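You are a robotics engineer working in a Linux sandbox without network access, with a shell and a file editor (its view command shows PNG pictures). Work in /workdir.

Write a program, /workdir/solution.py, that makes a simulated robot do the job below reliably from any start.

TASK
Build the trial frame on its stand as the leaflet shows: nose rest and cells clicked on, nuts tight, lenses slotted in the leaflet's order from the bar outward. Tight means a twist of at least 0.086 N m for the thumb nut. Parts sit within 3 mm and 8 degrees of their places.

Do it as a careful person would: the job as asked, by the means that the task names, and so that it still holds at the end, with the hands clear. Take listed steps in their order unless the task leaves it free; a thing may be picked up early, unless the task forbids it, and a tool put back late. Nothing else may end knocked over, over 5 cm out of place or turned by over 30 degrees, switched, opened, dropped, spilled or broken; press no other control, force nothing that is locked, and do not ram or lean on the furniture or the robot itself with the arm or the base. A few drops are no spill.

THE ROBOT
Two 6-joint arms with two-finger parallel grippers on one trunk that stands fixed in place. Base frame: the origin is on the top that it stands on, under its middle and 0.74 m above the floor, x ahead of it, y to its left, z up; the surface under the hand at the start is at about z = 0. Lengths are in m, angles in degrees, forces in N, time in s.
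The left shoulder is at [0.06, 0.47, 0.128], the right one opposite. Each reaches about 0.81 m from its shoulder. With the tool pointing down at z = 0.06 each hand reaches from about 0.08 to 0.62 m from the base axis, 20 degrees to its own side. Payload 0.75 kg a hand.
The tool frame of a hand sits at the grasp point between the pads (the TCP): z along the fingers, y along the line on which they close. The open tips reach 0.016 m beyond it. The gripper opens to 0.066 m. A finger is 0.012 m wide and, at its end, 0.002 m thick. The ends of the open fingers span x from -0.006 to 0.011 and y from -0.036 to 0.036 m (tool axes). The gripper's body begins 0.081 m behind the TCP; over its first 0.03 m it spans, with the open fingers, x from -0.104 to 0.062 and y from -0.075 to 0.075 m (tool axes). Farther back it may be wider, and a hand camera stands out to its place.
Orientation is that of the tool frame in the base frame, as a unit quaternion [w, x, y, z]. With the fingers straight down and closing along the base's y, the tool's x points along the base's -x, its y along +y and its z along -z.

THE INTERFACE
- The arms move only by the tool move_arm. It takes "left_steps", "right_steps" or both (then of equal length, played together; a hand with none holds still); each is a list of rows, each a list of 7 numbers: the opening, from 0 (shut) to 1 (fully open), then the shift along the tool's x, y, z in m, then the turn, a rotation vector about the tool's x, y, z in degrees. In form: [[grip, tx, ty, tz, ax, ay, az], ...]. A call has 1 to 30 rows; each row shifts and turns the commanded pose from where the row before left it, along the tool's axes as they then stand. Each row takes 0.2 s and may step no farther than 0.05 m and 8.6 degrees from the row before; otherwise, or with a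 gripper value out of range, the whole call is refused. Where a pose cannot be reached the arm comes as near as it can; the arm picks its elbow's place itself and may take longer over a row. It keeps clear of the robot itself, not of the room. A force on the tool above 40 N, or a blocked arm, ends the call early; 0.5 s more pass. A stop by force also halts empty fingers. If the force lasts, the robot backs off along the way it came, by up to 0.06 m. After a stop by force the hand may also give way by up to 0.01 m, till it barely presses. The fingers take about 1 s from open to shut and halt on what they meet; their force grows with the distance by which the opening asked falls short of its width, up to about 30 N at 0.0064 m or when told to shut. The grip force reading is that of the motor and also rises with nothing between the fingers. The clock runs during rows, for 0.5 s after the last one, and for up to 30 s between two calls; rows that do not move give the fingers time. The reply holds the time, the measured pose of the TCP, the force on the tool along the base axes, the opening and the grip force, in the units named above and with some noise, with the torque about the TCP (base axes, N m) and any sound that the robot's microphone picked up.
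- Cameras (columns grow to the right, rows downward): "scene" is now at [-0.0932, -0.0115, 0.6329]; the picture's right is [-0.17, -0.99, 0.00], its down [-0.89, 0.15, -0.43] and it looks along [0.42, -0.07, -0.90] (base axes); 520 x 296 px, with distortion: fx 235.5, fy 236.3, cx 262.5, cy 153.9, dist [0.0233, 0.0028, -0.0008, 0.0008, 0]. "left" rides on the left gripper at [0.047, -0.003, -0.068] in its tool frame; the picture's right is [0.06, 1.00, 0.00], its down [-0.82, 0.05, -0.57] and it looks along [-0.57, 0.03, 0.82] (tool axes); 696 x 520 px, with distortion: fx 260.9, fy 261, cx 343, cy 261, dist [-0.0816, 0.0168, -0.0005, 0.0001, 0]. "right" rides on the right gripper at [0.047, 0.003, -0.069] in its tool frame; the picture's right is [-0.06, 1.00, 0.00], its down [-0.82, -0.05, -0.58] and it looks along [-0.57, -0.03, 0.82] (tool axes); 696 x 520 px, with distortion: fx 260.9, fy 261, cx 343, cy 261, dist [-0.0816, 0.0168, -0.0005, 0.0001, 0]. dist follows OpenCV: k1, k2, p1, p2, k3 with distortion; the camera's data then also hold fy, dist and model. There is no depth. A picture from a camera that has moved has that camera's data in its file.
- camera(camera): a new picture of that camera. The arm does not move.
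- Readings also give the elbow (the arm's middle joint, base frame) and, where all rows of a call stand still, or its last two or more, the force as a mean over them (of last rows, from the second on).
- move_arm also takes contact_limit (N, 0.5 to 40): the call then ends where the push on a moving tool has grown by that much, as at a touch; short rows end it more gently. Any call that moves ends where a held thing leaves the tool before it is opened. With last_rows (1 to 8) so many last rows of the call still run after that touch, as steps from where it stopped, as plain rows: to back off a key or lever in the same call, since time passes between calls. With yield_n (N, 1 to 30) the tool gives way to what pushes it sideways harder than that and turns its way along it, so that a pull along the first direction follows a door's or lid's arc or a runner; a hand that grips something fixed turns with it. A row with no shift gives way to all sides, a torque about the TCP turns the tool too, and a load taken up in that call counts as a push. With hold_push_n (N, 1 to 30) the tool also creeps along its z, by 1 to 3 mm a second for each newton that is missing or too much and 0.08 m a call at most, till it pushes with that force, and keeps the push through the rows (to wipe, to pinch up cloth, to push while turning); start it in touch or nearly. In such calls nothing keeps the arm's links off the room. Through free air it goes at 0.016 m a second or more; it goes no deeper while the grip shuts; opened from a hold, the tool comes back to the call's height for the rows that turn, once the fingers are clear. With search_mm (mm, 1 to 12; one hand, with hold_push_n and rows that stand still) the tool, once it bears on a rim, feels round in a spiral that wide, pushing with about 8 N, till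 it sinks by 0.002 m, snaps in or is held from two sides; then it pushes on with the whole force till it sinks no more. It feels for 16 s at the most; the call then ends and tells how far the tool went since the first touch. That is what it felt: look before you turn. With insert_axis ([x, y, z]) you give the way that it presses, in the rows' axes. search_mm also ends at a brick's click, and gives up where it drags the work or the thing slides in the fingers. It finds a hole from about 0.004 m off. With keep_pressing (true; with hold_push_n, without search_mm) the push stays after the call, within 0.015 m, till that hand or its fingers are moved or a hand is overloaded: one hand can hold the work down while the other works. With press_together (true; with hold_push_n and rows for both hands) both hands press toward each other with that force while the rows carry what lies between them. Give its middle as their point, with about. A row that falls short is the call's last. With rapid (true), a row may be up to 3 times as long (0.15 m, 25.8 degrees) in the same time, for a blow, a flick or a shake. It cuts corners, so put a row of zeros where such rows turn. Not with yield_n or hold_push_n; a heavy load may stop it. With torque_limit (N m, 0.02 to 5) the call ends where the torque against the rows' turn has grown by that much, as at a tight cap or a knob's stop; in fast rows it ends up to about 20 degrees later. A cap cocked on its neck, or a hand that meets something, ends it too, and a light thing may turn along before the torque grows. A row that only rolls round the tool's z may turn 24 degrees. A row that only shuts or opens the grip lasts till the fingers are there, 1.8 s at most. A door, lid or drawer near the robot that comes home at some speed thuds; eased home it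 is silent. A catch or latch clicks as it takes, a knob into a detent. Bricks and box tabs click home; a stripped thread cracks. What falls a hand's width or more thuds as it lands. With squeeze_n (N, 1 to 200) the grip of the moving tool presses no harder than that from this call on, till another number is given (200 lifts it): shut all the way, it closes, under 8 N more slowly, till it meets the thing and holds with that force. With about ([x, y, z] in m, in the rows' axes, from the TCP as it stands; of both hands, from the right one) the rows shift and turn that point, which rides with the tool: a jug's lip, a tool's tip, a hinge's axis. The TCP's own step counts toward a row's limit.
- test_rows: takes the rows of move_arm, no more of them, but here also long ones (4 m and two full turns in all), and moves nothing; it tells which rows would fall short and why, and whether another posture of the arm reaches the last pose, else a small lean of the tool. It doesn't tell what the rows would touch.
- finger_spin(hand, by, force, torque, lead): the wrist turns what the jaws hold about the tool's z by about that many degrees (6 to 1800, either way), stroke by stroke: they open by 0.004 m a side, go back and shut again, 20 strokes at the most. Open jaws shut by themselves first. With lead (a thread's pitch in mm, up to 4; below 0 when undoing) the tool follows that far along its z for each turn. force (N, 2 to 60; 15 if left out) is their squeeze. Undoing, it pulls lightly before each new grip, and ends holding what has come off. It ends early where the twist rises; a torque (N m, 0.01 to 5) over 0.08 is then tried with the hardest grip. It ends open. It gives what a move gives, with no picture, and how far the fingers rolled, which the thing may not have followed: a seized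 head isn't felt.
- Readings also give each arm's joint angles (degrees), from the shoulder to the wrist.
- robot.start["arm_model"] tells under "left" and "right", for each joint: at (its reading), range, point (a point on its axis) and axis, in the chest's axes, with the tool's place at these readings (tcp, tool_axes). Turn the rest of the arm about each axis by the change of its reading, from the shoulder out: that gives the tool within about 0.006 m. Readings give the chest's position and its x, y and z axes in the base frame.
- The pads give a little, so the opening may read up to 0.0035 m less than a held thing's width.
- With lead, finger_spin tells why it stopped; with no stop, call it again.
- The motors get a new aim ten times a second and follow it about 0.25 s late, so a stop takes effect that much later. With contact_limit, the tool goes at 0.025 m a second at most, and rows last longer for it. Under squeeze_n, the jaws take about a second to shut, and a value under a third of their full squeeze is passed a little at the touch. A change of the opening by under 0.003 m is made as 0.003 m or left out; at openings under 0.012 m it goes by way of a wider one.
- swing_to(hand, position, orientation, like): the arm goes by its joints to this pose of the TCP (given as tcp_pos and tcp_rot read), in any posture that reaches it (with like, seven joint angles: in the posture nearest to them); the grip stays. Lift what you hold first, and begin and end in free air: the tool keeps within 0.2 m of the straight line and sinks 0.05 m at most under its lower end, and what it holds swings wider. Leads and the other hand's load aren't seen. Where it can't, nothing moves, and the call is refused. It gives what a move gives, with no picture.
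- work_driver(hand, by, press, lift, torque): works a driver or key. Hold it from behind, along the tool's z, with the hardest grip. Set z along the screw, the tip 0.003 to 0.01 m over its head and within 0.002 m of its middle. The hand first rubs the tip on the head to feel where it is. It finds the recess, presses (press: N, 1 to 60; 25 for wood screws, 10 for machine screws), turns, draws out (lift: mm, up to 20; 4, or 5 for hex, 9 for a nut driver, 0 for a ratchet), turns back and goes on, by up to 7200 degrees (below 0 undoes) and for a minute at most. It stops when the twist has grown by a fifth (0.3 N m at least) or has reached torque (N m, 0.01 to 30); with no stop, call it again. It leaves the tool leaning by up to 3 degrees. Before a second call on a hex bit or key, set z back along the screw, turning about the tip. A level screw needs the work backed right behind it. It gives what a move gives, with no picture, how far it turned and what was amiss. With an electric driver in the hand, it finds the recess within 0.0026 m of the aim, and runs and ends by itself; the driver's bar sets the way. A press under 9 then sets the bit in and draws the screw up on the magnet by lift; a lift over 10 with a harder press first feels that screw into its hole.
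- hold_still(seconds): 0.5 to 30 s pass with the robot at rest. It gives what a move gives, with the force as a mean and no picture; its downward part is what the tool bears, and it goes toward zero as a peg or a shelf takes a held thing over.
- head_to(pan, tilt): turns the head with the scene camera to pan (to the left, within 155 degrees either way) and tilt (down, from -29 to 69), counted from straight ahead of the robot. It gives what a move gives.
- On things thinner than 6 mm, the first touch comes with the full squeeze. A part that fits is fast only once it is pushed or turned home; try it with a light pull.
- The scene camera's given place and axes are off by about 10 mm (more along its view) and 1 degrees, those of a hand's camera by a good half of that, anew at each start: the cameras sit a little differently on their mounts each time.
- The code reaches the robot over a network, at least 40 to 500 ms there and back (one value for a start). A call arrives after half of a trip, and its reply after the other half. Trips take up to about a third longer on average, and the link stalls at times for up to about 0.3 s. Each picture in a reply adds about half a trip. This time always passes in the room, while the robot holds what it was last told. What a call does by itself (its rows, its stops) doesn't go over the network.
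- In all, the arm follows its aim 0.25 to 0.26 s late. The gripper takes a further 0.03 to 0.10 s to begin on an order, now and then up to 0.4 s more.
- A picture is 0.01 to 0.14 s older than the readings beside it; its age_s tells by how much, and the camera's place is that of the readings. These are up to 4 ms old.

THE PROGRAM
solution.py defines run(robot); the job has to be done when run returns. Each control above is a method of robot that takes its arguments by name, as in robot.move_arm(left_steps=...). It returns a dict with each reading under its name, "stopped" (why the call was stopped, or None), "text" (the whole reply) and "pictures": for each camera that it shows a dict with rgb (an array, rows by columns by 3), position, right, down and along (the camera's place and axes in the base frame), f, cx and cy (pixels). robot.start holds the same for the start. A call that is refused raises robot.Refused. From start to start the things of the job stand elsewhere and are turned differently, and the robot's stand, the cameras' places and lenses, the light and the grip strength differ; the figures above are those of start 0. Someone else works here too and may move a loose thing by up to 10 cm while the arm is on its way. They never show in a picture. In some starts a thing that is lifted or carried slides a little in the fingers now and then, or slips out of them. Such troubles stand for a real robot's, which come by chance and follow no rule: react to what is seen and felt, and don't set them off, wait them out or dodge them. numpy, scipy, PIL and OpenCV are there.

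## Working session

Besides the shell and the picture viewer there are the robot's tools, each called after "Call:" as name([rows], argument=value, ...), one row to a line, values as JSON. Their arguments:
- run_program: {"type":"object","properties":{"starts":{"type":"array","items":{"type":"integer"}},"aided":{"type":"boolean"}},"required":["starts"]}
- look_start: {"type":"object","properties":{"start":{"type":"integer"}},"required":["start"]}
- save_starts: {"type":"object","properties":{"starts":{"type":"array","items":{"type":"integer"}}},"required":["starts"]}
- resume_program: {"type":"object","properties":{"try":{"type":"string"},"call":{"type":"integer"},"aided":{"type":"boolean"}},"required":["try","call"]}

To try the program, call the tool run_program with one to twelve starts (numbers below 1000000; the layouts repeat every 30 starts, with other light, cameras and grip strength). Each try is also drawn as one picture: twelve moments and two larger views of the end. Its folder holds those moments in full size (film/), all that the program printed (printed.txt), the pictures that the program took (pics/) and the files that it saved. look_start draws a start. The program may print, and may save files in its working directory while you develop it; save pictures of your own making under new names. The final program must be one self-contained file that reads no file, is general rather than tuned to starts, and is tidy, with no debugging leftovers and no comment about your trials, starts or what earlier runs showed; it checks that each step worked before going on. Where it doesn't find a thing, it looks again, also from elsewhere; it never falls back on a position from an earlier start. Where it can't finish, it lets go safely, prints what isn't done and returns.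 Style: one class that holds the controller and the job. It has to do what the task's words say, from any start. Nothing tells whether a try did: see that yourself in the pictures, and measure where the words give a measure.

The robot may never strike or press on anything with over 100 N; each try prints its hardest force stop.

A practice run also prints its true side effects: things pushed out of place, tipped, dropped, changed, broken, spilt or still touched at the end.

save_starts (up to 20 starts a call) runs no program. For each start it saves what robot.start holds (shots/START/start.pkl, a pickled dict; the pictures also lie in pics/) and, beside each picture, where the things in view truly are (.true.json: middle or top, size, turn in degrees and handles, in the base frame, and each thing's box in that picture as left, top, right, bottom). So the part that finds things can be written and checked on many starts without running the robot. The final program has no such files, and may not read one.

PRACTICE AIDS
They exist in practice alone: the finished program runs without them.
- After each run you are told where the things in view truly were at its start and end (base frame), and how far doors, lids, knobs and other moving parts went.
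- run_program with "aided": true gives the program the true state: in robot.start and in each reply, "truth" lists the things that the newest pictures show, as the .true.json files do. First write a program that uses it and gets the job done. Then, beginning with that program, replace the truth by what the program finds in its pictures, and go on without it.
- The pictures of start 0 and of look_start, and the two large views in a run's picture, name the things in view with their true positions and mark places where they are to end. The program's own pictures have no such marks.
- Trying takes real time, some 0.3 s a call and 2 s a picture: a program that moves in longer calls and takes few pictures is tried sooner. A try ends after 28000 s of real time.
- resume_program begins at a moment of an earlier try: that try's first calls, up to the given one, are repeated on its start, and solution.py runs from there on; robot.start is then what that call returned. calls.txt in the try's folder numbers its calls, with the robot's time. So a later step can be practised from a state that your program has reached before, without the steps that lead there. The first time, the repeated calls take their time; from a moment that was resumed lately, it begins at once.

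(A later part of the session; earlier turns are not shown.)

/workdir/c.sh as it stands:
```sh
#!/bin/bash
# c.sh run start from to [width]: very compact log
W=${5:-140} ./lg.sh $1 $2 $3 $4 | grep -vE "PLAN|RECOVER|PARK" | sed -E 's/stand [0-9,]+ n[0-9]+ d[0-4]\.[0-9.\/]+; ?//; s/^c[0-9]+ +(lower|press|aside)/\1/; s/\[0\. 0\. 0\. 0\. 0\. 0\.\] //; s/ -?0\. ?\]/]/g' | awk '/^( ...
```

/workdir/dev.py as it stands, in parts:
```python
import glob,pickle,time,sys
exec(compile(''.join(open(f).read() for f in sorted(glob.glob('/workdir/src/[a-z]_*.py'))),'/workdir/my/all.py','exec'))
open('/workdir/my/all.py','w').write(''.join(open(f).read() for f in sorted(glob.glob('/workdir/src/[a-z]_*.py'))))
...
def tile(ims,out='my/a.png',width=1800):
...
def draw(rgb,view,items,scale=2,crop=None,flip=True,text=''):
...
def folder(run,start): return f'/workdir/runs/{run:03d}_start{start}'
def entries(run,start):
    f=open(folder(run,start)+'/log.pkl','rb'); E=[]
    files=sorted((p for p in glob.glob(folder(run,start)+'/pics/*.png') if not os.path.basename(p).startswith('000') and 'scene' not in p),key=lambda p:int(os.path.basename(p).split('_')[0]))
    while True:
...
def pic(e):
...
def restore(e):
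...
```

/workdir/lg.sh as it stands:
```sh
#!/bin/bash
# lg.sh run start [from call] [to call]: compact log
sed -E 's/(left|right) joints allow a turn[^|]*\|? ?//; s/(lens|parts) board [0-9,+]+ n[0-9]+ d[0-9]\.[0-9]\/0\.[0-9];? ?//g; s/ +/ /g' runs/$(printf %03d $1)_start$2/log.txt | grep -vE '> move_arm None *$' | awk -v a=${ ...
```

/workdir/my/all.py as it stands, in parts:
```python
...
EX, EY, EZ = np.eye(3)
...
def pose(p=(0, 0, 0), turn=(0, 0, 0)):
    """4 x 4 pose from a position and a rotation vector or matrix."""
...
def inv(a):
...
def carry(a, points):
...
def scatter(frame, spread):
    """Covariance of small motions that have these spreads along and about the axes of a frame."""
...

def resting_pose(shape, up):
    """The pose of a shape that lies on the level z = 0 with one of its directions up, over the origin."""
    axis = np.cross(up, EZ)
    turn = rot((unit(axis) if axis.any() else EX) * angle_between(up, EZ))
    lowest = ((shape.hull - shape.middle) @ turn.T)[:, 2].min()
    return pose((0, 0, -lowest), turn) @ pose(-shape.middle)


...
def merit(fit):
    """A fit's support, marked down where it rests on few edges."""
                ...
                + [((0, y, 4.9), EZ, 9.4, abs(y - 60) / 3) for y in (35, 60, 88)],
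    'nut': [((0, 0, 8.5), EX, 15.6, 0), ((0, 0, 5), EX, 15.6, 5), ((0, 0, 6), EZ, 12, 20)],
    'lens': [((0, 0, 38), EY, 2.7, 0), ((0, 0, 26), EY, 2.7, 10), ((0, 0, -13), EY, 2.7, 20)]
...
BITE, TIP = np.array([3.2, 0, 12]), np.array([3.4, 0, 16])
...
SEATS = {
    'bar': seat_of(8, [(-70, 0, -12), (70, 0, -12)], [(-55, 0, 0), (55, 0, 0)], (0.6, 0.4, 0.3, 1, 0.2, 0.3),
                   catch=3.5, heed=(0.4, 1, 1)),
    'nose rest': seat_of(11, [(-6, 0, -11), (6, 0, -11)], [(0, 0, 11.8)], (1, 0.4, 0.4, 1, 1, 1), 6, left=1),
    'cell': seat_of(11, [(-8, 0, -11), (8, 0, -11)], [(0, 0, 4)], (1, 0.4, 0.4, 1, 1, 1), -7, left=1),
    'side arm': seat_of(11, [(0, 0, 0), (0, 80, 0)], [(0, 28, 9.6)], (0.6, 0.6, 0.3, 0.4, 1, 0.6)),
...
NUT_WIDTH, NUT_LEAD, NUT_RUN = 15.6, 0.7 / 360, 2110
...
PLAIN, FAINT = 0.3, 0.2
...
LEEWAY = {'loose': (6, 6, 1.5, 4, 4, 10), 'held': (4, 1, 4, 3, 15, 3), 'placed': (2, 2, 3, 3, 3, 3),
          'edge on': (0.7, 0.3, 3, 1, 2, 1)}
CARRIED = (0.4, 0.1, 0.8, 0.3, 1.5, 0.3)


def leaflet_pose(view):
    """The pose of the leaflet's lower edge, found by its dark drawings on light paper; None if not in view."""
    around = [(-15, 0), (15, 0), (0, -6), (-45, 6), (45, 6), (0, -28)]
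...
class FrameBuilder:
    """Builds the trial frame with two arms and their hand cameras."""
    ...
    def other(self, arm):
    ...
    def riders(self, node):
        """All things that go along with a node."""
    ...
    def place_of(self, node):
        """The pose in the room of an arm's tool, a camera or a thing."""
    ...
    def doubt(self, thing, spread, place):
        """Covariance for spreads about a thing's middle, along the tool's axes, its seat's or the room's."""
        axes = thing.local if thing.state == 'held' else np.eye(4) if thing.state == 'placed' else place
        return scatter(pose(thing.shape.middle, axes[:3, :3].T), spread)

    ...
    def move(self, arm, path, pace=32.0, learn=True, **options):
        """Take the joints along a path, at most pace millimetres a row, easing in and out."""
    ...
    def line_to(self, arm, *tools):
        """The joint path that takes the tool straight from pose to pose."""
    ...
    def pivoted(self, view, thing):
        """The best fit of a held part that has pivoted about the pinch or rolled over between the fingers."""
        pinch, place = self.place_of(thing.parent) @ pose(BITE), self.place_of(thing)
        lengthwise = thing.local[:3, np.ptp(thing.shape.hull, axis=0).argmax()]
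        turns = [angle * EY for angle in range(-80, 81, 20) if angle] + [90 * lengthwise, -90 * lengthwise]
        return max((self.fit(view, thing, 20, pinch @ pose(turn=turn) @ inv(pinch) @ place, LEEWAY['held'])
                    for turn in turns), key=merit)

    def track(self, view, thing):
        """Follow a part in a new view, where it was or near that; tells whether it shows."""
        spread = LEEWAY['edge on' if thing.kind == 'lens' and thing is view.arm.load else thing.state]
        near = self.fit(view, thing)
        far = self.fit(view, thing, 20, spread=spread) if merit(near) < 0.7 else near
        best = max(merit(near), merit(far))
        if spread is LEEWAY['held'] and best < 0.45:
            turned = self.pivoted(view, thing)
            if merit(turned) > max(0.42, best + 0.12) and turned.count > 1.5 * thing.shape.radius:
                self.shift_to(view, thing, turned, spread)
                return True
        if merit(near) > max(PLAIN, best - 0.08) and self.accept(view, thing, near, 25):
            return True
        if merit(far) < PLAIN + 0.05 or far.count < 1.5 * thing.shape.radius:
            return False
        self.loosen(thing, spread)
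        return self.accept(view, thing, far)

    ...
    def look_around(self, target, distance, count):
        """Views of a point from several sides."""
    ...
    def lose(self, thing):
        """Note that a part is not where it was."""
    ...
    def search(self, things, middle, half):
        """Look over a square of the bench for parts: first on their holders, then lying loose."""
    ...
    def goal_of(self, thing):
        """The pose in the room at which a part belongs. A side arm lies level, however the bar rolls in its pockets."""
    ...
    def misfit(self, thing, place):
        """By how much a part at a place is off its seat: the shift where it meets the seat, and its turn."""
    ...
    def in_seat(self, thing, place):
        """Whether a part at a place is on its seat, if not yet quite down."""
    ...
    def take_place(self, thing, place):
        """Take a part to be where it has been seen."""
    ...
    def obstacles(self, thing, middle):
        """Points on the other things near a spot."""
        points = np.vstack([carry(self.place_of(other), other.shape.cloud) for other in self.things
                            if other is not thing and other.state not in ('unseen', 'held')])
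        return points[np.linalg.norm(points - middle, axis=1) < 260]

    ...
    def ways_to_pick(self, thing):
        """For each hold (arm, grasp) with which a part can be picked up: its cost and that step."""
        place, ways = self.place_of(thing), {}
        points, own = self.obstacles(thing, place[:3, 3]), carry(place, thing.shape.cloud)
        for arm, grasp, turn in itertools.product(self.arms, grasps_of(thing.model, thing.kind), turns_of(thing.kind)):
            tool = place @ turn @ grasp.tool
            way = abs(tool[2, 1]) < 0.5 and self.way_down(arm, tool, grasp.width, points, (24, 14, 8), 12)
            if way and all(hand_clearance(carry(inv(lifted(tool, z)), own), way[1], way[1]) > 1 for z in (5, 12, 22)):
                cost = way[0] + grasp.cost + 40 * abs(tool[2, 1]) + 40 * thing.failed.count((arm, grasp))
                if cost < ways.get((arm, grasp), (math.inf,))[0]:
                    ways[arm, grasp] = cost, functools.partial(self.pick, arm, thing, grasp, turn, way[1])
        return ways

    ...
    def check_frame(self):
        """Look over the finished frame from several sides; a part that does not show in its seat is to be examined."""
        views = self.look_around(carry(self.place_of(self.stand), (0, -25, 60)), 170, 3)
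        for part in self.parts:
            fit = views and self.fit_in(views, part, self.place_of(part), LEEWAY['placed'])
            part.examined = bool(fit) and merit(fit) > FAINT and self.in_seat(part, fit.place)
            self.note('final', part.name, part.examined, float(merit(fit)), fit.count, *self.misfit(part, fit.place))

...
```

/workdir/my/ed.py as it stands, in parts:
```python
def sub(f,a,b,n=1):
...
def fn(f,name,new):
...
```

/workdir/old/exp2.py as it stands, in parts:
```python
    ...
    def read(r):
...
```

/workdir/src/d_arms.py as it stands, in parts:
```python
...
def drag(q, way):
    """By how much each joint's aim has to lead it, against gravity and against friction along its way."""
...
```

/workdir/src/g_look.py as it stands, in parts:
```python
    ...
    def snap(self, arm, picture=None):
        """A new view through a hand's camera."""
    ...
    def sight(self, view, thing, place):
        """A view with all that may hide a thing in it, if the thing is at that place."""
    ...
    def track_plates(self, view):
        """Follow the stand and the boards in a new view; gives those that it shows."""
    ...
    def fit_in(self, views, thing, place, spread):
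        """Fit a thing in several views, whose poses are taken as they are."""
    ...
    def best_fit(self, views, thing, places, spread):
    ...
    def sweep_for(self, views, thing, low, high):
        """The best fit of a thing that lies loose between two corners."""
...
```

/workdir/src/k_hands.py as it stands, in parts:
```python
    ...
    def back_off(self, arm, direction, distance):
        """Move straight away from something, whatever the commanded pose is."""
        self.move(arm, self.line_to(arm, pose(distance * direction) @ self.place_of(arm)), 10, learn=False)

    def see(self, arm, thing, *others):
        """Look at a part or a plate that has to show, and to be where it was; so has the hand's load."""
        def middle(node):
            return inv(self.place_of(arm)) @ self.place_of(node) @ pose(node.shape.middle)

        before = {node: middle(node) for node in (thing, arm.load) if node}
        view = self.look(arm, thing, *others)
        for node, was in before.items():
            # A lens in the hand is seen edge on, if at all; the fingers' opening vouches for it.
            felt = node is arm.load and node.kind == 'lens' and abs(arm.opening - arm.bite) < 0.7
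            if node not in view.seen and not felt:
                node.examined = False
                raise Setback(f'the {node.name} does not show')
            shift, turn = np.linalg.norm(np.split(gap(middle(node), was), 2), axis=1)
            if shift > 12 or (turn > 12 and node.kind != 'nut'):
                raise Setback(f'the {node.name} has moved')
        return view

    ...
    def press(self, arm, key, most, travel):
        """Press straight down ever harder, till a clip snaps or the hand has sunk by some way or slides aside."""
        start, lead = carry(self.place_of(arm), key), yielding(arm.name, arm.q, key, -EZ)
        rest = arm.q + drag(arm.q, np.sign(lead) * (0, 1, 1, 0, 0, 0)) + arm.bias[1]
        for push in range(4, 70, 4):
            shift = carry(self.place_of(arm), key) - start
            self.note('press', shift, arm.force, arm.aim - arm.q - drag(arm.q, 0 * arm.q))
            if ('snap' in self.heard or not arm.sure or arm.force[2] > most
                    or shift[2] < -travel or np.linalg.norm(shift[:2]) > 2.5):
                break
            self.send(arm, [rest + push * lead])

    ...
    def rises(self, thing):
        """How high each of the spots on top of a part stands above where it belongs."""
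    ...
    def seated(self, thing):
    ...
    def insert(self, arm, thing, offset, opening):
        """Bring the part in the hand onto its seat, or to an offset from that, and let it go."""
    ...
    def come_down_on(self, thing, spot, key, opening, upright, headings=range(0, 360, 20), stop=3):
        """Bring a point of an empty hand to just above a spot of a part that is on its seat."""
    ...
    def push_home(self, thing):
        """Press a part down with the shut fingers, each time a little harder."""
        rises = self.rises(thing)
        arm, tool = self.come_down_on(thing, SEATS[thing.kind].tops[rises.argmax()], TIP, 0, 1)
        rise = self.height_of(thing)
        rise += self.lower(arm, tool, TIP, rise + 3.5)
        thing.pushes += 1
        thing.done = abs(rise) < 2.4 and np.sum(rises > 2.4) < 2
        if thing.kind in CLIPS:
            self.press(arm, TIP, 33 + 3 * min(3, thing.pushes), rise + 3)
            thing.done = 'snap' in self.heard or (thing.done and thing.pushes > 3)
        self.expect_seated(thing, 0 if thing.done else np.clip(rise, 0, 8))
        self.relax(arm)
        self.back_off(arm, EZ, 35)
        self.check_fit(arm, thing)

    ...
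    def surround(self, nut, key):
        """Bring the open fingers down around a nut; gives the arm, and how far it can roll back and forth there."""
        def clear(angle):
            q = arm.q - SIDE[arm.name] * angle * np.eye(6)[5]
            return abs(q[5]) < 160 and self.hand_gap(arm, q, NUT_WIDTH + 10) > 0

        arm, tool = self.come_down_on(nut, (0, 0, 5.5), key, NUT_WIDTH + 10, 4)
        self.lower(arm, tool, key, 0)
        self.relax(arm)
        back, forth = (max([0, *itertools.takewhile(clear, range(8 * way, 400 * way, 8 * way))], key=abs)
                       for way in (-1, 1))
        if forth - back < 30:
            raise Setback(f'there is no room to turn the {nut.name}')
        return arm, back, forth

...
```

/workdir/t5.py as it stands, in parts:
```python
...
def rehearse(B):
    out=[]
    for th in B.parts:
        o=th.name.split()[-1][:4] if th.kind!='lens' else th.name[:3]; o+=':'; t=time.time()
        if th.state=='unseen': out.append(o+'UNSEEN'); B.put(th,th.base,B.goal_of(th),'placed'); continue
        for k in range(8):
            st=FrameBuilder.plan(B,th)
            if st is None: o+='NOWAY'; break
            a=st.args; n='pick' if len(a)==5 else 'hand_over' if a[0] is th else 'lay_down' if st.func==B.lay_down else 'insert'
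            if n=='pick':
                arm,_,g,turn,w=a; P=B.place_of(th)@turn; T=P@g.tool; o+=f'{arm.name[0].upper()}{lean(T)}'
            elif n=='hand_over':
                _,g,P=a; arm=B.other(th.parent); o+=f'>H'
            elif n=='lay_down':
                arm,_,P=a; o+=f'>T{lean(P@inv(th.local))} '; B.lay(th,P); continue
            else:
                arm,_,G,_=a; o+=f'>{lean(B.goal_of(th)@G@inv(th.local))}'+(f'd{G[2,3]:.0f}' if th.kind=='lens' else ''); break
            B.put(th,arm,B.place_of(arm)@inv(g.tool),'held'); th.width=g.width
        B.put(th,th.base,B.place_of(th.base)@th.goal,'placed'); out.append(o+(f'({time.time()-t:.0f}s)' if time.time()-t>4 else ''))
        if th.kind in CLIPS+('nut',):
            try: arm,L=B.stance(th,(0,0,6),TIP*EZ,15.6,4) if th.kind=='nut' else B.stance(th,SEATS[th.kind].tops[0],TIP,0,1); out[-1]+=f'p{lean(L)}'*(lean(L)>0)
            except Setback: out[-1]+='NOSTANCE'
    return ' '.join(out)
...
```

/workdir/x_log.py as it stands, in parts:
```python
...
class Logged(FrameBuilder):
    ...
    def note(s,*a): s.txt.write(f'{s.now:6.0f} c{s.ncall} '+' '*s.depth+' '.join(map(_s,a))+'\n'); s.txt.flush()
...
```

```bash
cd /workdir && cat > my/e2.py <<'EOF'
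import sys; sys.path.insert(0,'/workdir/my')
from ed import *
sub('k_hands',"self.press(arm, TIP, 33 + 3 * min(3, thing.pushes), rise + 3)","self.press(arm, TIP, 29 + 4 * thing.pushes, rise + 3)")
sub('k_hands',"self.note('press', shift, arm.force, arm.aim - arm.q - drag(arm.q, 0 * arm.q))","self.note('press', shift, float(arm.force[2]))")
# turning spreads
sub('e_things',"CARRIED = (0.4, 0.1, 0.8, 0.3, 1.5, 0.3)\n","""CARRIED = (0.4, 0.1, 0.8, 0.3, 1.5, 0.3)
# Nuts and side arms turn less than that: these shares of the leeway count for their turns.
STAUNCH = {('nut', 'held'): (0.1, 0.1, 0.1), ('nut', 'loose'): (0.15, 0.15, 1), ('nut', 'unseen'): (0.15, 0.15, 1),
           ('side arm', 'held'): (0.3, 0.15, 0.3)}
""")
sub('f_control',"""        return scatter(pose(thing.shape.middle, axes[:3, :3].T), spread)""",
"""        shares = np.r_[1, 1, 1, STAUNCH.get((thing.kind, thing.state), (1, 1, 1))]
        return scatter(pose(thing.shape.middle, axes[:3, :3].T), shares * spread)""")
sub('i_find',"if spread is LEEWAY['held'] and best < 0.45:","if spread is LEEWAY['held'] and best < 0.45 and thing.kind != 'nut':")
sub('e_things',"((0, 0, 5), EX, 15.6, 5), ((0, 0, 6), EZ, 12, 20)]","((0, 0, 8.5), EY, 15.6, 2), ((0, 0, 5), EX, 15.6, 5), ((0, 0, 6), EZ, 12, 20)]")
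# seen plates
sub('k_hands',"""            if node not in view.seen and not felt:""","""            if not felt and not any(seen is node or seen.parent is node for seen in view.seen):""")
# retreat
sub('k_hands','''        """Move straight away from something, whatever the commanded pose is."""
        self.move(arm, self.line_to(arm, pose(distance * direction) @ self.place_of(arm)), 10, learn=False)''',
'''        """Move away from something, first along the fingers if they are empty, whatever the commanded pose is."""
        first = self.place_of(arm) @ pose((0, 0, 0 if arm.load else -10))
        self.move(arm, self.line_to(arm, first, pose((distance - 10 * (not arm.load)) * direction) @ first), 10, learn=False)''')
sub('j_plan','''        points = np.vstack([carry(self.place_of(other), other.shape.cloud) for other in self.things
                            if other is not thing and other.state not in ('unseen', 'held')])''',
'''        aloft = [rider for arm in self.arms for rider in self.riders(arm)]
        points = np.vstack([carry(self.place_of(other), other.shape.cloud) for other in self.things
                            if other is not thing and other.state != 'unseen' and other not in aloft])''')
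sub('j_plan',"abs(tool[2, 1]) < 0.5 and","abs(tool[2, 1]) < 0.72 and")
sub('k_hands','''        arm, tool = self.come_down_on(nut, (0, 0, 5.5), key, NUT_WIDTH + 10, 4)''',
'''        # A hand that is too far out along the bar would lever the bar's other end out of its pocket.
        arm, tool = self.come_down_on(nut, (-0.8 * np.sign(nut.goal[0, 3]), 0, 5.5), key, NUT_WIDTH + 10, 4)''')
# seats
fn('k_hands','rises','''    def rises(self, thing, place=None):
        """How high each of the spots on top of a part stands above where it belongs."""
        tops, place = SEATS[thing.kind].tops, self.place_of(thing) if place is None else place
        return (carry(inv(self.goal_of(thing)) @ place, tops) - tops)[:, 2]
''')
fn('k_hands','seated','''    def seated(self, thing, place=None):
        shift, turn = self.misfit(thing, self.place_of(thing) if place is None else place)
        return np.linalg.norm(shift) < 2.6 and turn < 7 and self.rises(thing, place).max() < 2.4
''')
fn('i_find','examine','''    def seat_fit(self, views, thing):
        """The best fit of a part on or about its seat. One that was seen to sit well has the benefit of the doubt."""
        place, middle = self.place_of(thing), pose(thing.shape.middle)
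        starts = [pose(shift) for shift in itertools.product((0,), (0, -7, 7), (0, 7))]
        starts += [middle @ pose(turn=angle * lengthwise(thing.shape)) @ inv(middle) for angle in (-90, -45, 45, 90)]
        home = self.fit_in(views, thing, self.goal_of(thing), SEATS[thing.kind].play)
        benefit = thing.done * self.seated(thing, home.place) * (0.2 if thing.kind == 'lens' else 0.07)
        best = max((self.fit_in(views, thing, place @ start, LEEWAY['placed']) for start in starts), key=merit)
        return home if merit(home) + benefit > merit(best) else best

    def examine(self, thing):
        """Look closely at a part from several sides and settle how it lies."""
        views = self.look_around(carry(self.place_of(thing), thing.shape.middle), 110 + 1.3 * thing.shape.radius, 3)
        place, fits = self.place_of(thing), []
        middle = carry(place, thing.shape.middle)[:2]
        if views and thing.state == 'placed':
            fits = [self.seat_fit(views, thing)]
        elif views:
            fits = [self.best_fit(views, thing, [place], (3, 3, 2, 7, 7, 8)),
                    self.sweep_for(views, thing, middle - 30, middle + 30)]
        fit = max((fit for fit in fits if fit), key=merit, default=None)
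        # The more has gone wrong with a part, the plainer it has to show.
        least = PLAIN + 0.05 * min(3, thing.impasses + len(thing.failed))
        if fit is None or merit(fit) < (FAINT if thing.done and self.in_seat(thing, fit.place) else least):
            self.lose(thing)
            thing.blanks.append(middle)
        else:
            self.take_place(thing, fit.place)
''')
sub('i_find','''        lengthwise = thing.local[:3, np.ptp(thing.shape.hull, axis=0).argmax()]
        turns = [angle * EY for angle in range(-80, 81, 20) if angle] + [90 * lengthwise, -90 * lengthwise]''',
'''        roll = 90 * thing.local[:3, :3] @ lengthwise(thing.shape)
        turns = [angle * EY for angle in range(-80, 81, 20) if angle] + [roll, -roll]''')
sub('a_geom','''def resting_pose(''','''def lengthwise(shape):
    """The axis along which a shape is longest."""
    return np.eye(3)[np.ptp(shape.hull, axis=0).argmax()]


def resting_pose(''')
sub('l_job','''            fit = views and self.fit_in(views, part, self.place_of(part), LEEWAY['placed'])
            part.examined = bool(fit) and merit(fit) > FAINT and self.in_seat(part, fit.place)''',
'''            fit = views and self.seat_fit(views, part)
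            part.examined = bool(fit) and merit(fit) > FAINT and self.seated(part, fit.place)''')
EOF
python my/e2.py && cat my/q3.py my/q10.py
cat > my/vw.py <<'EOF'
import sys; sys.path.insert(0,'/workdir')
from dev import *
import re
FrameBuilder.note=lambda s,*a:None
def views_for(E,shots):
    "replays some shots; gives the last state and the views, tied to a plate"
    V=[]
    for k in shots:
        B,arm=restore(E[k]); v=B.snap(arm,pic(E[k])); seen=B.track_plates(v); p=seen[0] if seen else None
        V.append((v,p and p.name,inv(B.place_of(p))@v.pose))
    for v,n,l in V: v.pose=B.place_of(next((p for p in B.plates if p.name==n),None))@l
    return B,[v for v,_,_ in V]
def shots_after(run,s,word,n=3):
    L=open(folder(run,s)+'/log.txt').read().split('\n'); out=[]
    for i,l in enumerate(L):
        if re.search(word,l): out.append((l.strip(),[int(m[1]) for m in (re.search(r'#(\d+)',x) for x in L[i:]) if m][:n]))
    return out
EOF
cat > my/q23.py <<'EOF'
from vw import *
for s in sys.argv[2:]:
    run,s=int(sys.argv[1]),int(s); E={e['shot']:e for e in entries(run,s)}
    for l,sh in shots_after(run,s,'CHECK_FRAME'):
        B,V=views_for(E,sh); o=[]; t=time.time()
        for p in B.parts:
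            home=B.fit_in(V,p,B.goal_of(p),SEATS[p.kind].play); d=p.done; p.done=False; best=B.seat_fit(V,p); p.done=d; f=B.seat_fit(V,p)
            o.append(f"{p.name.replace('left ','L').replace('right ','R')[:5]} {merit(home)*100:.0f}/{merit(best)*100:.0f}{'' if B.seated(p,home.place) else ' H!'}{'' if B.seated(p,f.place) else ' NO'+str(B.misfit(p,f.place))}")
        print(s,f'{time.time()-t:.0f}s','; '.join(o))
EOF
cd my && python q23.py 22 32 34 47 50 51 54
```

```text
# q3.py run:start:call:part - why no picks
exec(open('dev.py').read()); exec(open('x_log.py').read()); os.chdir('my')
from collections import Counter
for a in sys.argv[1:]:
    run,s,c,k=map(int,a.split(':')); B=Logged(Sim(s%30),open(f'{folder(run,s)}/states/{c}.pkl','rb').read()); th=B.parts[k]
    P=B.place_of(th); print(a,th.name,th.state,'low',carry(P,th.shape.hull)[:,2].min().round(1),'mid',carry(P,th.shape.middle),'leaflet',B.leaflet[:3,3],yaw_of(B.leaflet))
    pts=B.obstacles(th,P[:3,3]); own=carry(P,th.shape.cloud); C=Counter()
    for arm,g,turn in itertools.product(B.arms,grasps_of(th.model,th.kind),turns_of(th.kind)):
        T=P@turn@g.tool; key=arm.name[0]+str(carry(g.tool,BITE).round().astype(int).tolist()).replace(' ','')+'xyz'[np.abs(g.tool[:3,1]).argmax()]
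        if abs(T[2,1])>=0.5 or angle_between(T[:3,2],-EZ)>66: continue
        q=joints_for(arm.name,T,arm.errors)
        if slack(q)<0: continue
        elif B.posture_cost(arm,[T,lifted(T,12)],g.width+8)==math.inf: r='room'
        elif B.headroom(T,g.width+8)+1.2<0.2: r='floor'
        elif not (w:=B.way_down(arm,T,g.width,pts,(24,14,8),12)): r='things'
        elif not all(hand_clearance(carry(inv(lifted(T,z)),own),w[1],w[1])>1 for z in (5,12,22)): r='own'
        else: r='ok'
        C[key,r]+=1
    print(' '.join(f'{k}:{r}{n}' for (k,r),n in sorted(C.items()))); t=time.time(); st=B.plan(th); print(st and (st.func.__name__,*map(_s,st.args)),time.time()-t)
# held parts: true tilt vs tilt predicted from the pick alone vs the filter's
exec(open('dev.py').read()); import re
TN={'bridge bar':'bar','lens cell':'cell','thumb nut':'nut','nose rest':'nose rest','side arm':'side arm'}
kind=sys.argv[2]
for d in sorted(sum((glob.glob(f'runs/{int(r):03d}_start*') for r in sys.argv[1].split(',')),[])):
    run,s=map(int,re.findall(r'\d+',d)); L0=None; o=[]; lastw=None
    for e in entries(run,s):
        if not e['truth'] or not any(w in e['where'] for w in('pick','insert','lay_down','hand_over')): continue
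        B,arm=restore(e); t=arm.load
        if t is None or t.kind!=kind: continue
        T=B.place_of(arm)
        if 'pick' in e['where'] or 'hand_over' in e['where'] or L0 is None or L0[0]!=(t.name,arm.name): L0=((t.name,arm.name),t.local); o.append(f'| {np.degrees(np.arctan2(t.local[0,2],-t.local[2,2])):.0f}:')
        C=[c for c in e['truth'] if TN.get(c['name'])==kind]
        if not C: continue
        mid=carry(B.place_of(t),t.shape.middle); c=min(C,key=lambda c:np.linalg.norm(np.array(c['centre'])*1000-mid))
        if np.linalg.norm(np.array(c['centre'])*1000-mid)>25: continue
        if 'insert' in e['where'] and 'approach' in e['where']: o.append(f"{c['tilt']}/{angle_between((T@L0[1])[:3,2],EZ):.0f}/{angle_between(B.place_of(t)[:3,2],EZ):.0f}")
    print(run,s,' '.join(o))
32 13s bar 42/45; nose  58/58; Lcell 47/47; Rcell 49/49; Lside 51/51; Rside 58/61; Lnut 58/58; Rnut 52/53; red l 37/42; black 35/40; yello 58/58; blue  55/59; green 40/50; white 54/55
34 15s bar 51/51; nose  59/60; Lcell 45/45; Rcell 48/49; Lside 51/51; Rside 53/56; Lnut 55/55; Rnut 58/60; red l 36/40; black 32/34; yello 49/50; blue  57/57; green 42/54; white 56/58
47 12s bar 55/55; nose  67/67; Lcell 49/49; Rcell 50/51; Lside 62/63; Rside 52/52; Lnut 70/70; Rnut 65/65; red l 49/52; black 38/38; yello 58/58; blue  58/58; green 56/56; white 36/49
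50 12s bar 58/59; nose  53/53; Lcell 51/52; Rcell 50/50; Lside 67/69; Rside 55/55; Lnut 66/67; Rnut 62/62; red l 35/59; black 18/28; yello 56/57; blue  18/44 NO(array([-1.2 , -0.5 , 13.87]), np.float64(11.7811465684677)); green 53/54; white 50/51
51 12s bar 50/52; nose  57/57; Lcell 46/46; Rcell 49/49; Lside 67/67; Rside 61/61; Lnut 64/64; Rnut 59/63; red l 32/49; black 25/32; yello 50/52; blue  51/54; green 48/58; white 54/64
54 13s bar 58/58; nose  63/64; Lcell 51/52; Rcell 53/54; Lside 69/70; Rside 41/43; Lnut 62/63; Rnut 57/57; red l 53/57; black 25/38; yello 59/63; blue  54/54; green 55/55; white 41/50
```

```bash
cd /workdir && K=black,blue,white,cell python tr.py 22 50 170 240; ./lg.sh 22 50 | grep -A22 CHECK_FRAME | cut -c1-110 | tail -12; cd my; python - <<'EOF'
from vw import *
E={e['shot']:e for e in entries(22,50)}; l,sh=shots_after(22,50,'CHECK_FRAME')[0]; B,V=views_for(E,sh); ims=[]
for k,v in zip(sh,V):
    P=[p for p in B.parts if p.name in('blue lens','black lens')]
    ims.append(draw(pic(E[k])['rgb'],v,[(p.shape,B.goal_of(p),B.sight(v,p,B.goal_of(p))[1]) for p in P],4,crop=14))
tile(ims,'a.png')
EOF
```

```text
#171 c895 [pick] blue(34,-49,87 y2 t7)
#173 c899 [insert] blue(31,-58,82 y1 t2)
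#174 c905 [insert] blue(32,-52,68 y2 t2)
#175 c912 [insert] blue(31,-53,70 y3 t2)
#176 c927 [check_fit] blue(32,-50,67 y2 t10)
#184 c972 [check_fit] black(33,-41,51 y-1 t6) blue(32,-47,66 y1 t15)
#189 c990 [insert] white(31,-64,81 y-1 t0)
#190 c996 [insert] white(32,-56,66 y-1 t0)
#191 c1003 [insert] white(32,-58,65 y-1 t1)
#192 c1016 [check_fit] black(34,-41,51 y-1 t8) blue(33,-47,66 y-2 t14) white(31,-57,51 y0 t5)
#208 c1092 [pick] black(35,-43,51 y-1 t8) blue(32,-47,91 y-1 t14)
#210 c1096 [insert] black(35,-21,51 y6 t56) blue(31,-58,83 y1 t1) white(31,-29,39 y-5 t59) cellL(-31,-18,51 y0 t56) cellR(33,-19,51 y0 t56)
#211 c1102 [insert] black(34,-15,57 y8 t78) blue(31,-49,68 y0 t1) white(31,-18,44 y-5 t76) cellL(-33,-12,58 y1 t75) cellR(31,-12,59 y1 t75)
#212 c1110 [check_fit] black(34,-43,51 y-1 t7) white(30,-57,51 y-1 t8) cellL(-32,-41,48 y0 t0) cellR(32,-41,48 y-1 t0)
#231 c1173 [insert] blue(34,-55,84 y-2 t2)
#232 c1179 [insert] blue(31,-48,68 y-1 t3)
#233 c1186 [insert] blue(35,-50,64 y0 t2)
#234 c1205 [check_fit] blue(31,-50,51 y-1 t5)
c1065 final left nut True 0.67 121 [-0.6 0.3 0.1] 3.39
c1065 final right nut True 0.59 152 [0.1 0.3 1.3] 0.50
c1065 final red lens True 0.60 151 [-0.6 -0.4 0.7] 2.23
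c1065 final black lens True 0.28 155 [ 0.2 -0.8 0.3] 6.38
c1065 final yellow lens True 0.57 209 [-0.2 -0.5 0.6] 2.13
c1065 final blue lens False 0.24 250 [ 0.2 -6.6 -1.9] 12.57
c1065 final green lens True 0.53 288 [-1.2 0.3 1. ] 1.77
c1065 final white lens True 0.50 298 [ 0.1 -0.7 1.1] 1.28
c1065 EXAMINE blue lens
c1067 #200 L stand 72,73 n326 d1.1/0.2
c1067 PARK left
c1070 #201 R stand 67,67 n512 d1.1/0.1; 
```

View /workdir/my/a.png

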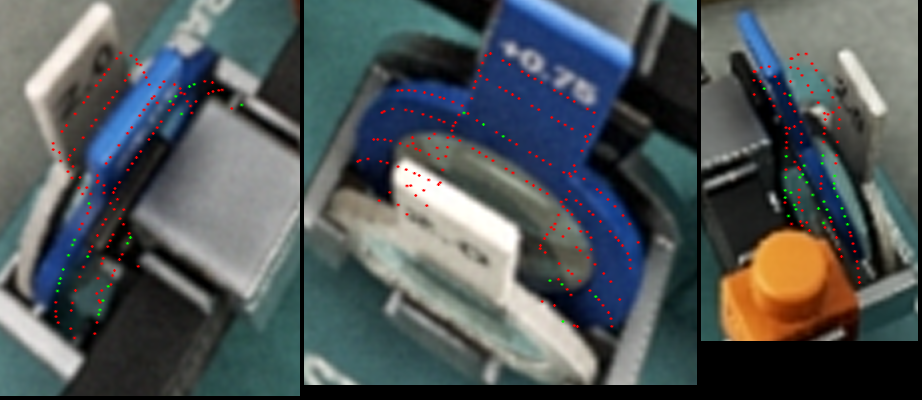

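```bash
cd /workdir && ./c.sh 22 50 830 930 170 | cut -c1-330;  K=black,blue,white,cell python tr.py 22 50 160 172; grep -h "sits" -B0 runs/022_start*/log.txt | wc -l; for s in 32 34 39 47 50 51 54; do ./lg.sh 22 $s | awk '/INSERT.*lens/{n=$4; o=$6" "$7" "$8" "$9} /INSERT/&&!/lens/{n=""} /lower/{l=$4} /#/{m=$0} /sits/&&n{sub(/.*; /,"",m); print n,o,"low",l,"|",m,"|",$3,$4,$5,$6,$7,$8; n=""}' | sed -E 's/\[ ?0\. 0\. //; s/ lens//' | cut -c1-100; done
```

```text
c831 #158 R blue lens 64,65 n52 d0.5/1.1
c833 #159 R blue lens 62,64 n66 d1.6/0.9
aside [0.3]; lower -0.26 -0.36 [0.1 0.5 2.2] [-0.1 0.1]; c841 opening 1.80
c843 #160 R blue lens 57,58 n94 d0.5/1.0
c843 INSERT right blue lens [0. 0. 9. 0. 0.] 16.70
c845 #161 R !parts board 51 n78; blue lens 65,67 n98 d0.6/1.7; right cell 53,54 n323 d1.6/0.2; !bar 49,60 n137
c847 #162 R blue lens 71 n99 d0.1/0.5; right cell 47,48 n436 d1.2/0.2
c853 #163 R blue lens 65,61 n99 d0.2/0.6; right cell 45,46 n422 d1.8/0.2
aside [1.4 1.6]; c860 #164 R blue lens 68,68 n99 d0.1/0.2; right cell 44,45 n408 d1.7/0.1
aside [1.8 1.8]; aside [1.2 1.2]; lower 5.00 5.44 [-1.8 -8.2 1.2] [-0.9 0.6]; lower 2.00 2.94 [ 0.4 -5. 5.2] [-3. -0.1]; lower -0.95 3.47 [6. 5.3 5.1] [-2.6 -0.3]; lower -3.95 3.81 [6. 5.5 5.3] [-1.8 -0.3]; lower -6.95 2.27 [ 6.8 1.3 13.5] [-2.5 -0.5]; c875 #165 R right cell 40,40 n403 d1.4/0.1; blue lens 33,51 n52 d3.4/7.2
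c875 sits True [ 2.7 -0.8 1.7] 6.77 [1.4]
c875 EXAMINE blue lens
c877 #166 R stand 60,60 n557 d1.6/0.1
c879 #167 R 
c881 #168 R stand 70,70 n347 d0.9/0.2
c881 PICK right blue lens grasp[ 0. 0. 38.]z[ 0. 0. -1.]y[ 0. -1.] 26.70
c883 #169 R blue lens 59,61 n130 d1.0/1.8
c885 #170 R blue lens 62,65 n137 d1.3/0.1
aside [0.7]; lower -0.45 -1.14 [-1.9 -5. 1.9] [ 1. -0.2]; c893 opening 1.80
c895 #171 R blue lens 68,67 n96 d0.7/2.4
c895 INSERT right blue lens [ 0. 0. 10. 0. 0.] 16.70
c897 #172 R blue lens 59,58 n44 d0.2/0.6; right cell 52,52 n333 d0.8/0.4; bar 47,37 n135 d1.0/0.4
c899 #173 R blue lens 72 n99 d0.1/0.5; right cell 46,47 n434 d1.2/0.1
c905 #174 R blue lens 67,67 n100 d0.1/0.3; right cell 46,46 n403 d1.5/0.2
aside [1.7 1.8]; c912 #175 R !parts board 55 n62; blue lens 65,64 n100 d0.1/0.1; right cell 44,44 n418 d1.8/0.1
aside [1.9 1.8]; aside [0.5 0.6]; lower 4.00 4.08 [3.8 2.1 6.2] [-2.2 0.4]; lower 1.00 3.67 [4.9 4.5 7.6] [-2.7 0.2]; lower -2.00 2.97 [5.3 4.5 6.7] [-3.1 0.]; lower -4.97 2.89 [6.3 4. 7.2] [-3. -0.2]; lower -7.87 2.68 [4.6 2.7 9.8] [-3. -0.4]; c927 #176 R right cell 40,38 n404 d2.2/0.2; blue lens 46,46 n117 d2.2/0.7
c927 sits True [0. 0.1] 0.57 [0.]
c927 PICK right green lens grasp[ 0. 0. 38.]z[ 0. 0. -1.]y[ 0. -1.] 26.70
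c929 #177 R green lens 63,61 n114 d1.4/2.1
#162 c847 [insert] blue(32,-57,83 y2 t2)
#163 c853 [insert] blue(32,-51,69 y2 t3)
#164 c860 [insert] blue(32,-51,67 y3 t3)
#165 c875 [check_fit] black(33,-43,51 y-1 t4) blue(35,-49,62 y4 t8)
#171 c895 [pick] blue(34,-49,87 y2 t7)
411
red 9. 0. low -2.12 | red 62,65 n120 d1.2/1.7 | True [ 0.1 -0.2 -0. ]
black 10. low -0.26 | black 42,45 n98 d0.5/1.4 | True [0.2 0.2 0. ] 0.64
yellow 9. 0. low -5.20 | yellow 70,70 n118 d2.0/3.4 | True [ 0.5 -0.1 0. ]
blue 10. low -2.89 | blue 68,72 n102 d1.8/1.2 | True [-0. -0.3 0. ] 1.17
green 10. low -0.44 | green 52,52 n108 d1.1/0.7 | True [ 0. -0.1 -0. ]
white 10. low -0.92 | white 67,70 n103 d1.5/3.4 | True [ 0.5 -0.3 0.1] 1.29
red 10. low 0.04 | red 52,51 n64 d1.5/2.4 | True [-0.3 -1.6 0. ] 1.98
black 9. 0. low -2.91 | black 43,46 n121 d2.1/6.2 | True [-0.4 0.3 -0.1] 1.24 [-0.1]
yellow 10. low -1.14 | yellow 64,67 n114 d0.9/3.2 | True [-0.5 -0.7 -0.1] 1.01 [-0.1]
blue 9. 0. low 0.18 | blue 64,70 n102 d2.4/2.7 | True [ 0.3 0.5 -0. ]
green 10. low -0.57 | green 47,43 n47 d2.2/0.4 | True [-0. -0.3 0. ] 0.41
white 9. 0. low 0.21 | white 61,68 n51 d1.8/0.5 | True [-0.1 -0. 0. ] 0.34
red 8. 0. low -0.37 | red 52,53 n52 d1.1/1.4 | True [ 0.2 -0.3 -0. ]
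black 10. low -2.41 | black 57,57 n116 d5.2/1.3 | True [0.1 0.9 0. ] 0.55
yellow 9. 0. low -0.44 | yellow 65,67 n108 d0.4/0.8 | True [ 0.1 -0.2 0. ]
blue 9. 0. low 0.06 | blue 57,62 n54 d2.6/0.6 | True [ 0.1 -0. -0. ]
green 9. 0. low -1.69 | green 58,50 n113 d1.8/1.3 | True [ 0.1 -0.7 -0. ]
red 9. 0. low -2.20 | red 52,50 n101 d1.3/0.3 | True [ 0.2 -0.3 0. ]
black 9. 0. low -1.01 | black 50,58 n106 d1.7/3.8 | True [-0.6 1.5 0. ] 3.67
yellow 10. low -2.95 | yellow 63,67 n110 d1.2/0.7 | True [-0. -0.4 0. ] 0.33
blue 9. 0. low -0.88 | blue 62,67 n105 d1.0/0.7 | True [0.2 0.1 0. ] 0.37
green 9. 0. low -0.38 | green 51,65 n50 d3.2/4.2 | True [ 0.7 -0.7 -0.6] 1.95
white 10. low -0.36 | white 68,68 n105 d1.3/1.7 | True [0.3 0.2 0. ] 0.96
red 10. low -0.38 | red 48,54 n115 d1.4/0.8 | True [0. 0.2 0. ] 0.38
black 8. 0. low -1.46 | black 42,51 n55 d2.4/3.6 | True [0. 2.4 1.3] 2.94 [1.2]
yellow 10. low -2.28 | yellow 63,67 n53 d1.9/1.5 | True [ 0.3 -0.1 0. ]
blue 9. 0. low 2.27 | blue 33,51 n52 d3.4/7.2 | True [ 2.7 -0.8 1.7] 6.77
blue 10. low 2.68 | blue 46,46 n117 d2.2/0.7 | True [0. 0.1 0. ] 0.57
green 8. 0. low -1.81 | green 63,64 n119 d1.7/2.5 | True [0.3 0.2 0. ] 2.09
white 10. low -1.04 | white 58,61 n114 d1.6/2.0 | True [-0.6 -0.3 0. ] 0.69
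blue 9. 0. low -1.07 | !blue 3,3 n112 | False [ 0. 0. -0.] 0.00
blue 9. 0. low 0.06 | blue 65,60 n113 d1.7/0.7 | True [-0.1 -0.7 -0. ] 0.54
red 7. 0. low -0.09 | red 57,58 n110 d2.6/1.7 | True [0.1 0.3 0.1] 0.76 [0.1]
black 9. 0. low -1.78 | black 46,45 n110 d2.8/2.0 | True [-0.1 0.4 0. ] 1.66
yellow 10. low -1.25 | yellow 66,64 n110 d1.6/1.4 | True [-0.3 0.2 0.1] 0.47 [0.]
blue 10. low -0.02 | blue 65,67 n108 d1.7/0.7 | True [0.1 0.4 0. ] 0.60
green 9. 0. low -1.66 | green 68,67 n107 d1.6/1.2 | True [-0. -0.3 0. ] 1.11
white 9. 0. low 0.24 | white 63,62 n100 d1.6/0.3 | True [-0.1 -0.4 0. ] 0.21
red 9. 0. low -2.78 | red 55,53 n107 d3.3/3.8 | True [0.7 0.7 0. ] 1.42
black 10. low -0.34 | black 42,46 n57 d1.7/3.6 | True [-0.4 1.5 0. ] 3.07
yellow 9. 0. low -0.93 | yellow 61,65 n107 d0.9/1.0 | True [ 0.1 -0. -0. ]
blue 10. low -0.37 | blue 52,48 n52 d0.5/0.8 | True [-0.2 -0.4 0. ] 0.51
green 9. 0. low -1.48 | green 48,51 n52 d0.3/0.5 | True [-0.1 -0.5 0. ] 0.56
white 9. 0. low -1.09 | white 68,71 n109 d0.8/0.4 | True [ 0.1 -0.1 0. ]
```

```bash
cd /workdir && ls && wc -l src/*.py && cat x_exp.py && cat build.sh
```

```text
build.sh
c.sh
dev.py
ev.sh
ins.py
lg.sh
lib.py
my
nl.sh
old
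pics
rp.py
runs
shots
solution.py
src
start0
t1.py
t2.py
t3.py
t4.py
t5.py
t6.py
t7.py
t8.py
t9.py
tr.py
v.py
x_exp.py
x_log.py
x_survey.py
x_trim.py
   238 src/a_geom.py
   104 src/b_models.py
   329 src/c_vision.py
   190 src/d_arms.py
   154 src/e_things.py
   264 src/f_control.py
   166 src/g_look.py
   117 src/h_travel.py
   211 src/i_find.py
   184 src/j_plan.py
   339 src/k_hands.py
   123 src/l_job.py
  2419 total
RESUME='/workdir/runs/022_start49/states/127.pkl'
def experiment(B):
    for k in range(3):
        B.parts[1].pushes=0; B.heard=''
        B.attempt(B.push_home,B.parts[1])
#!/bin/bash
# build.sh [extra dev files]: concatenates the sources into solution.py
cd /workdir; cat src/[a-z]_*.py "$@" > solution.py; python -c "import ast;ast.parse(open('solution.py').read())"; wc -l solution.py
```

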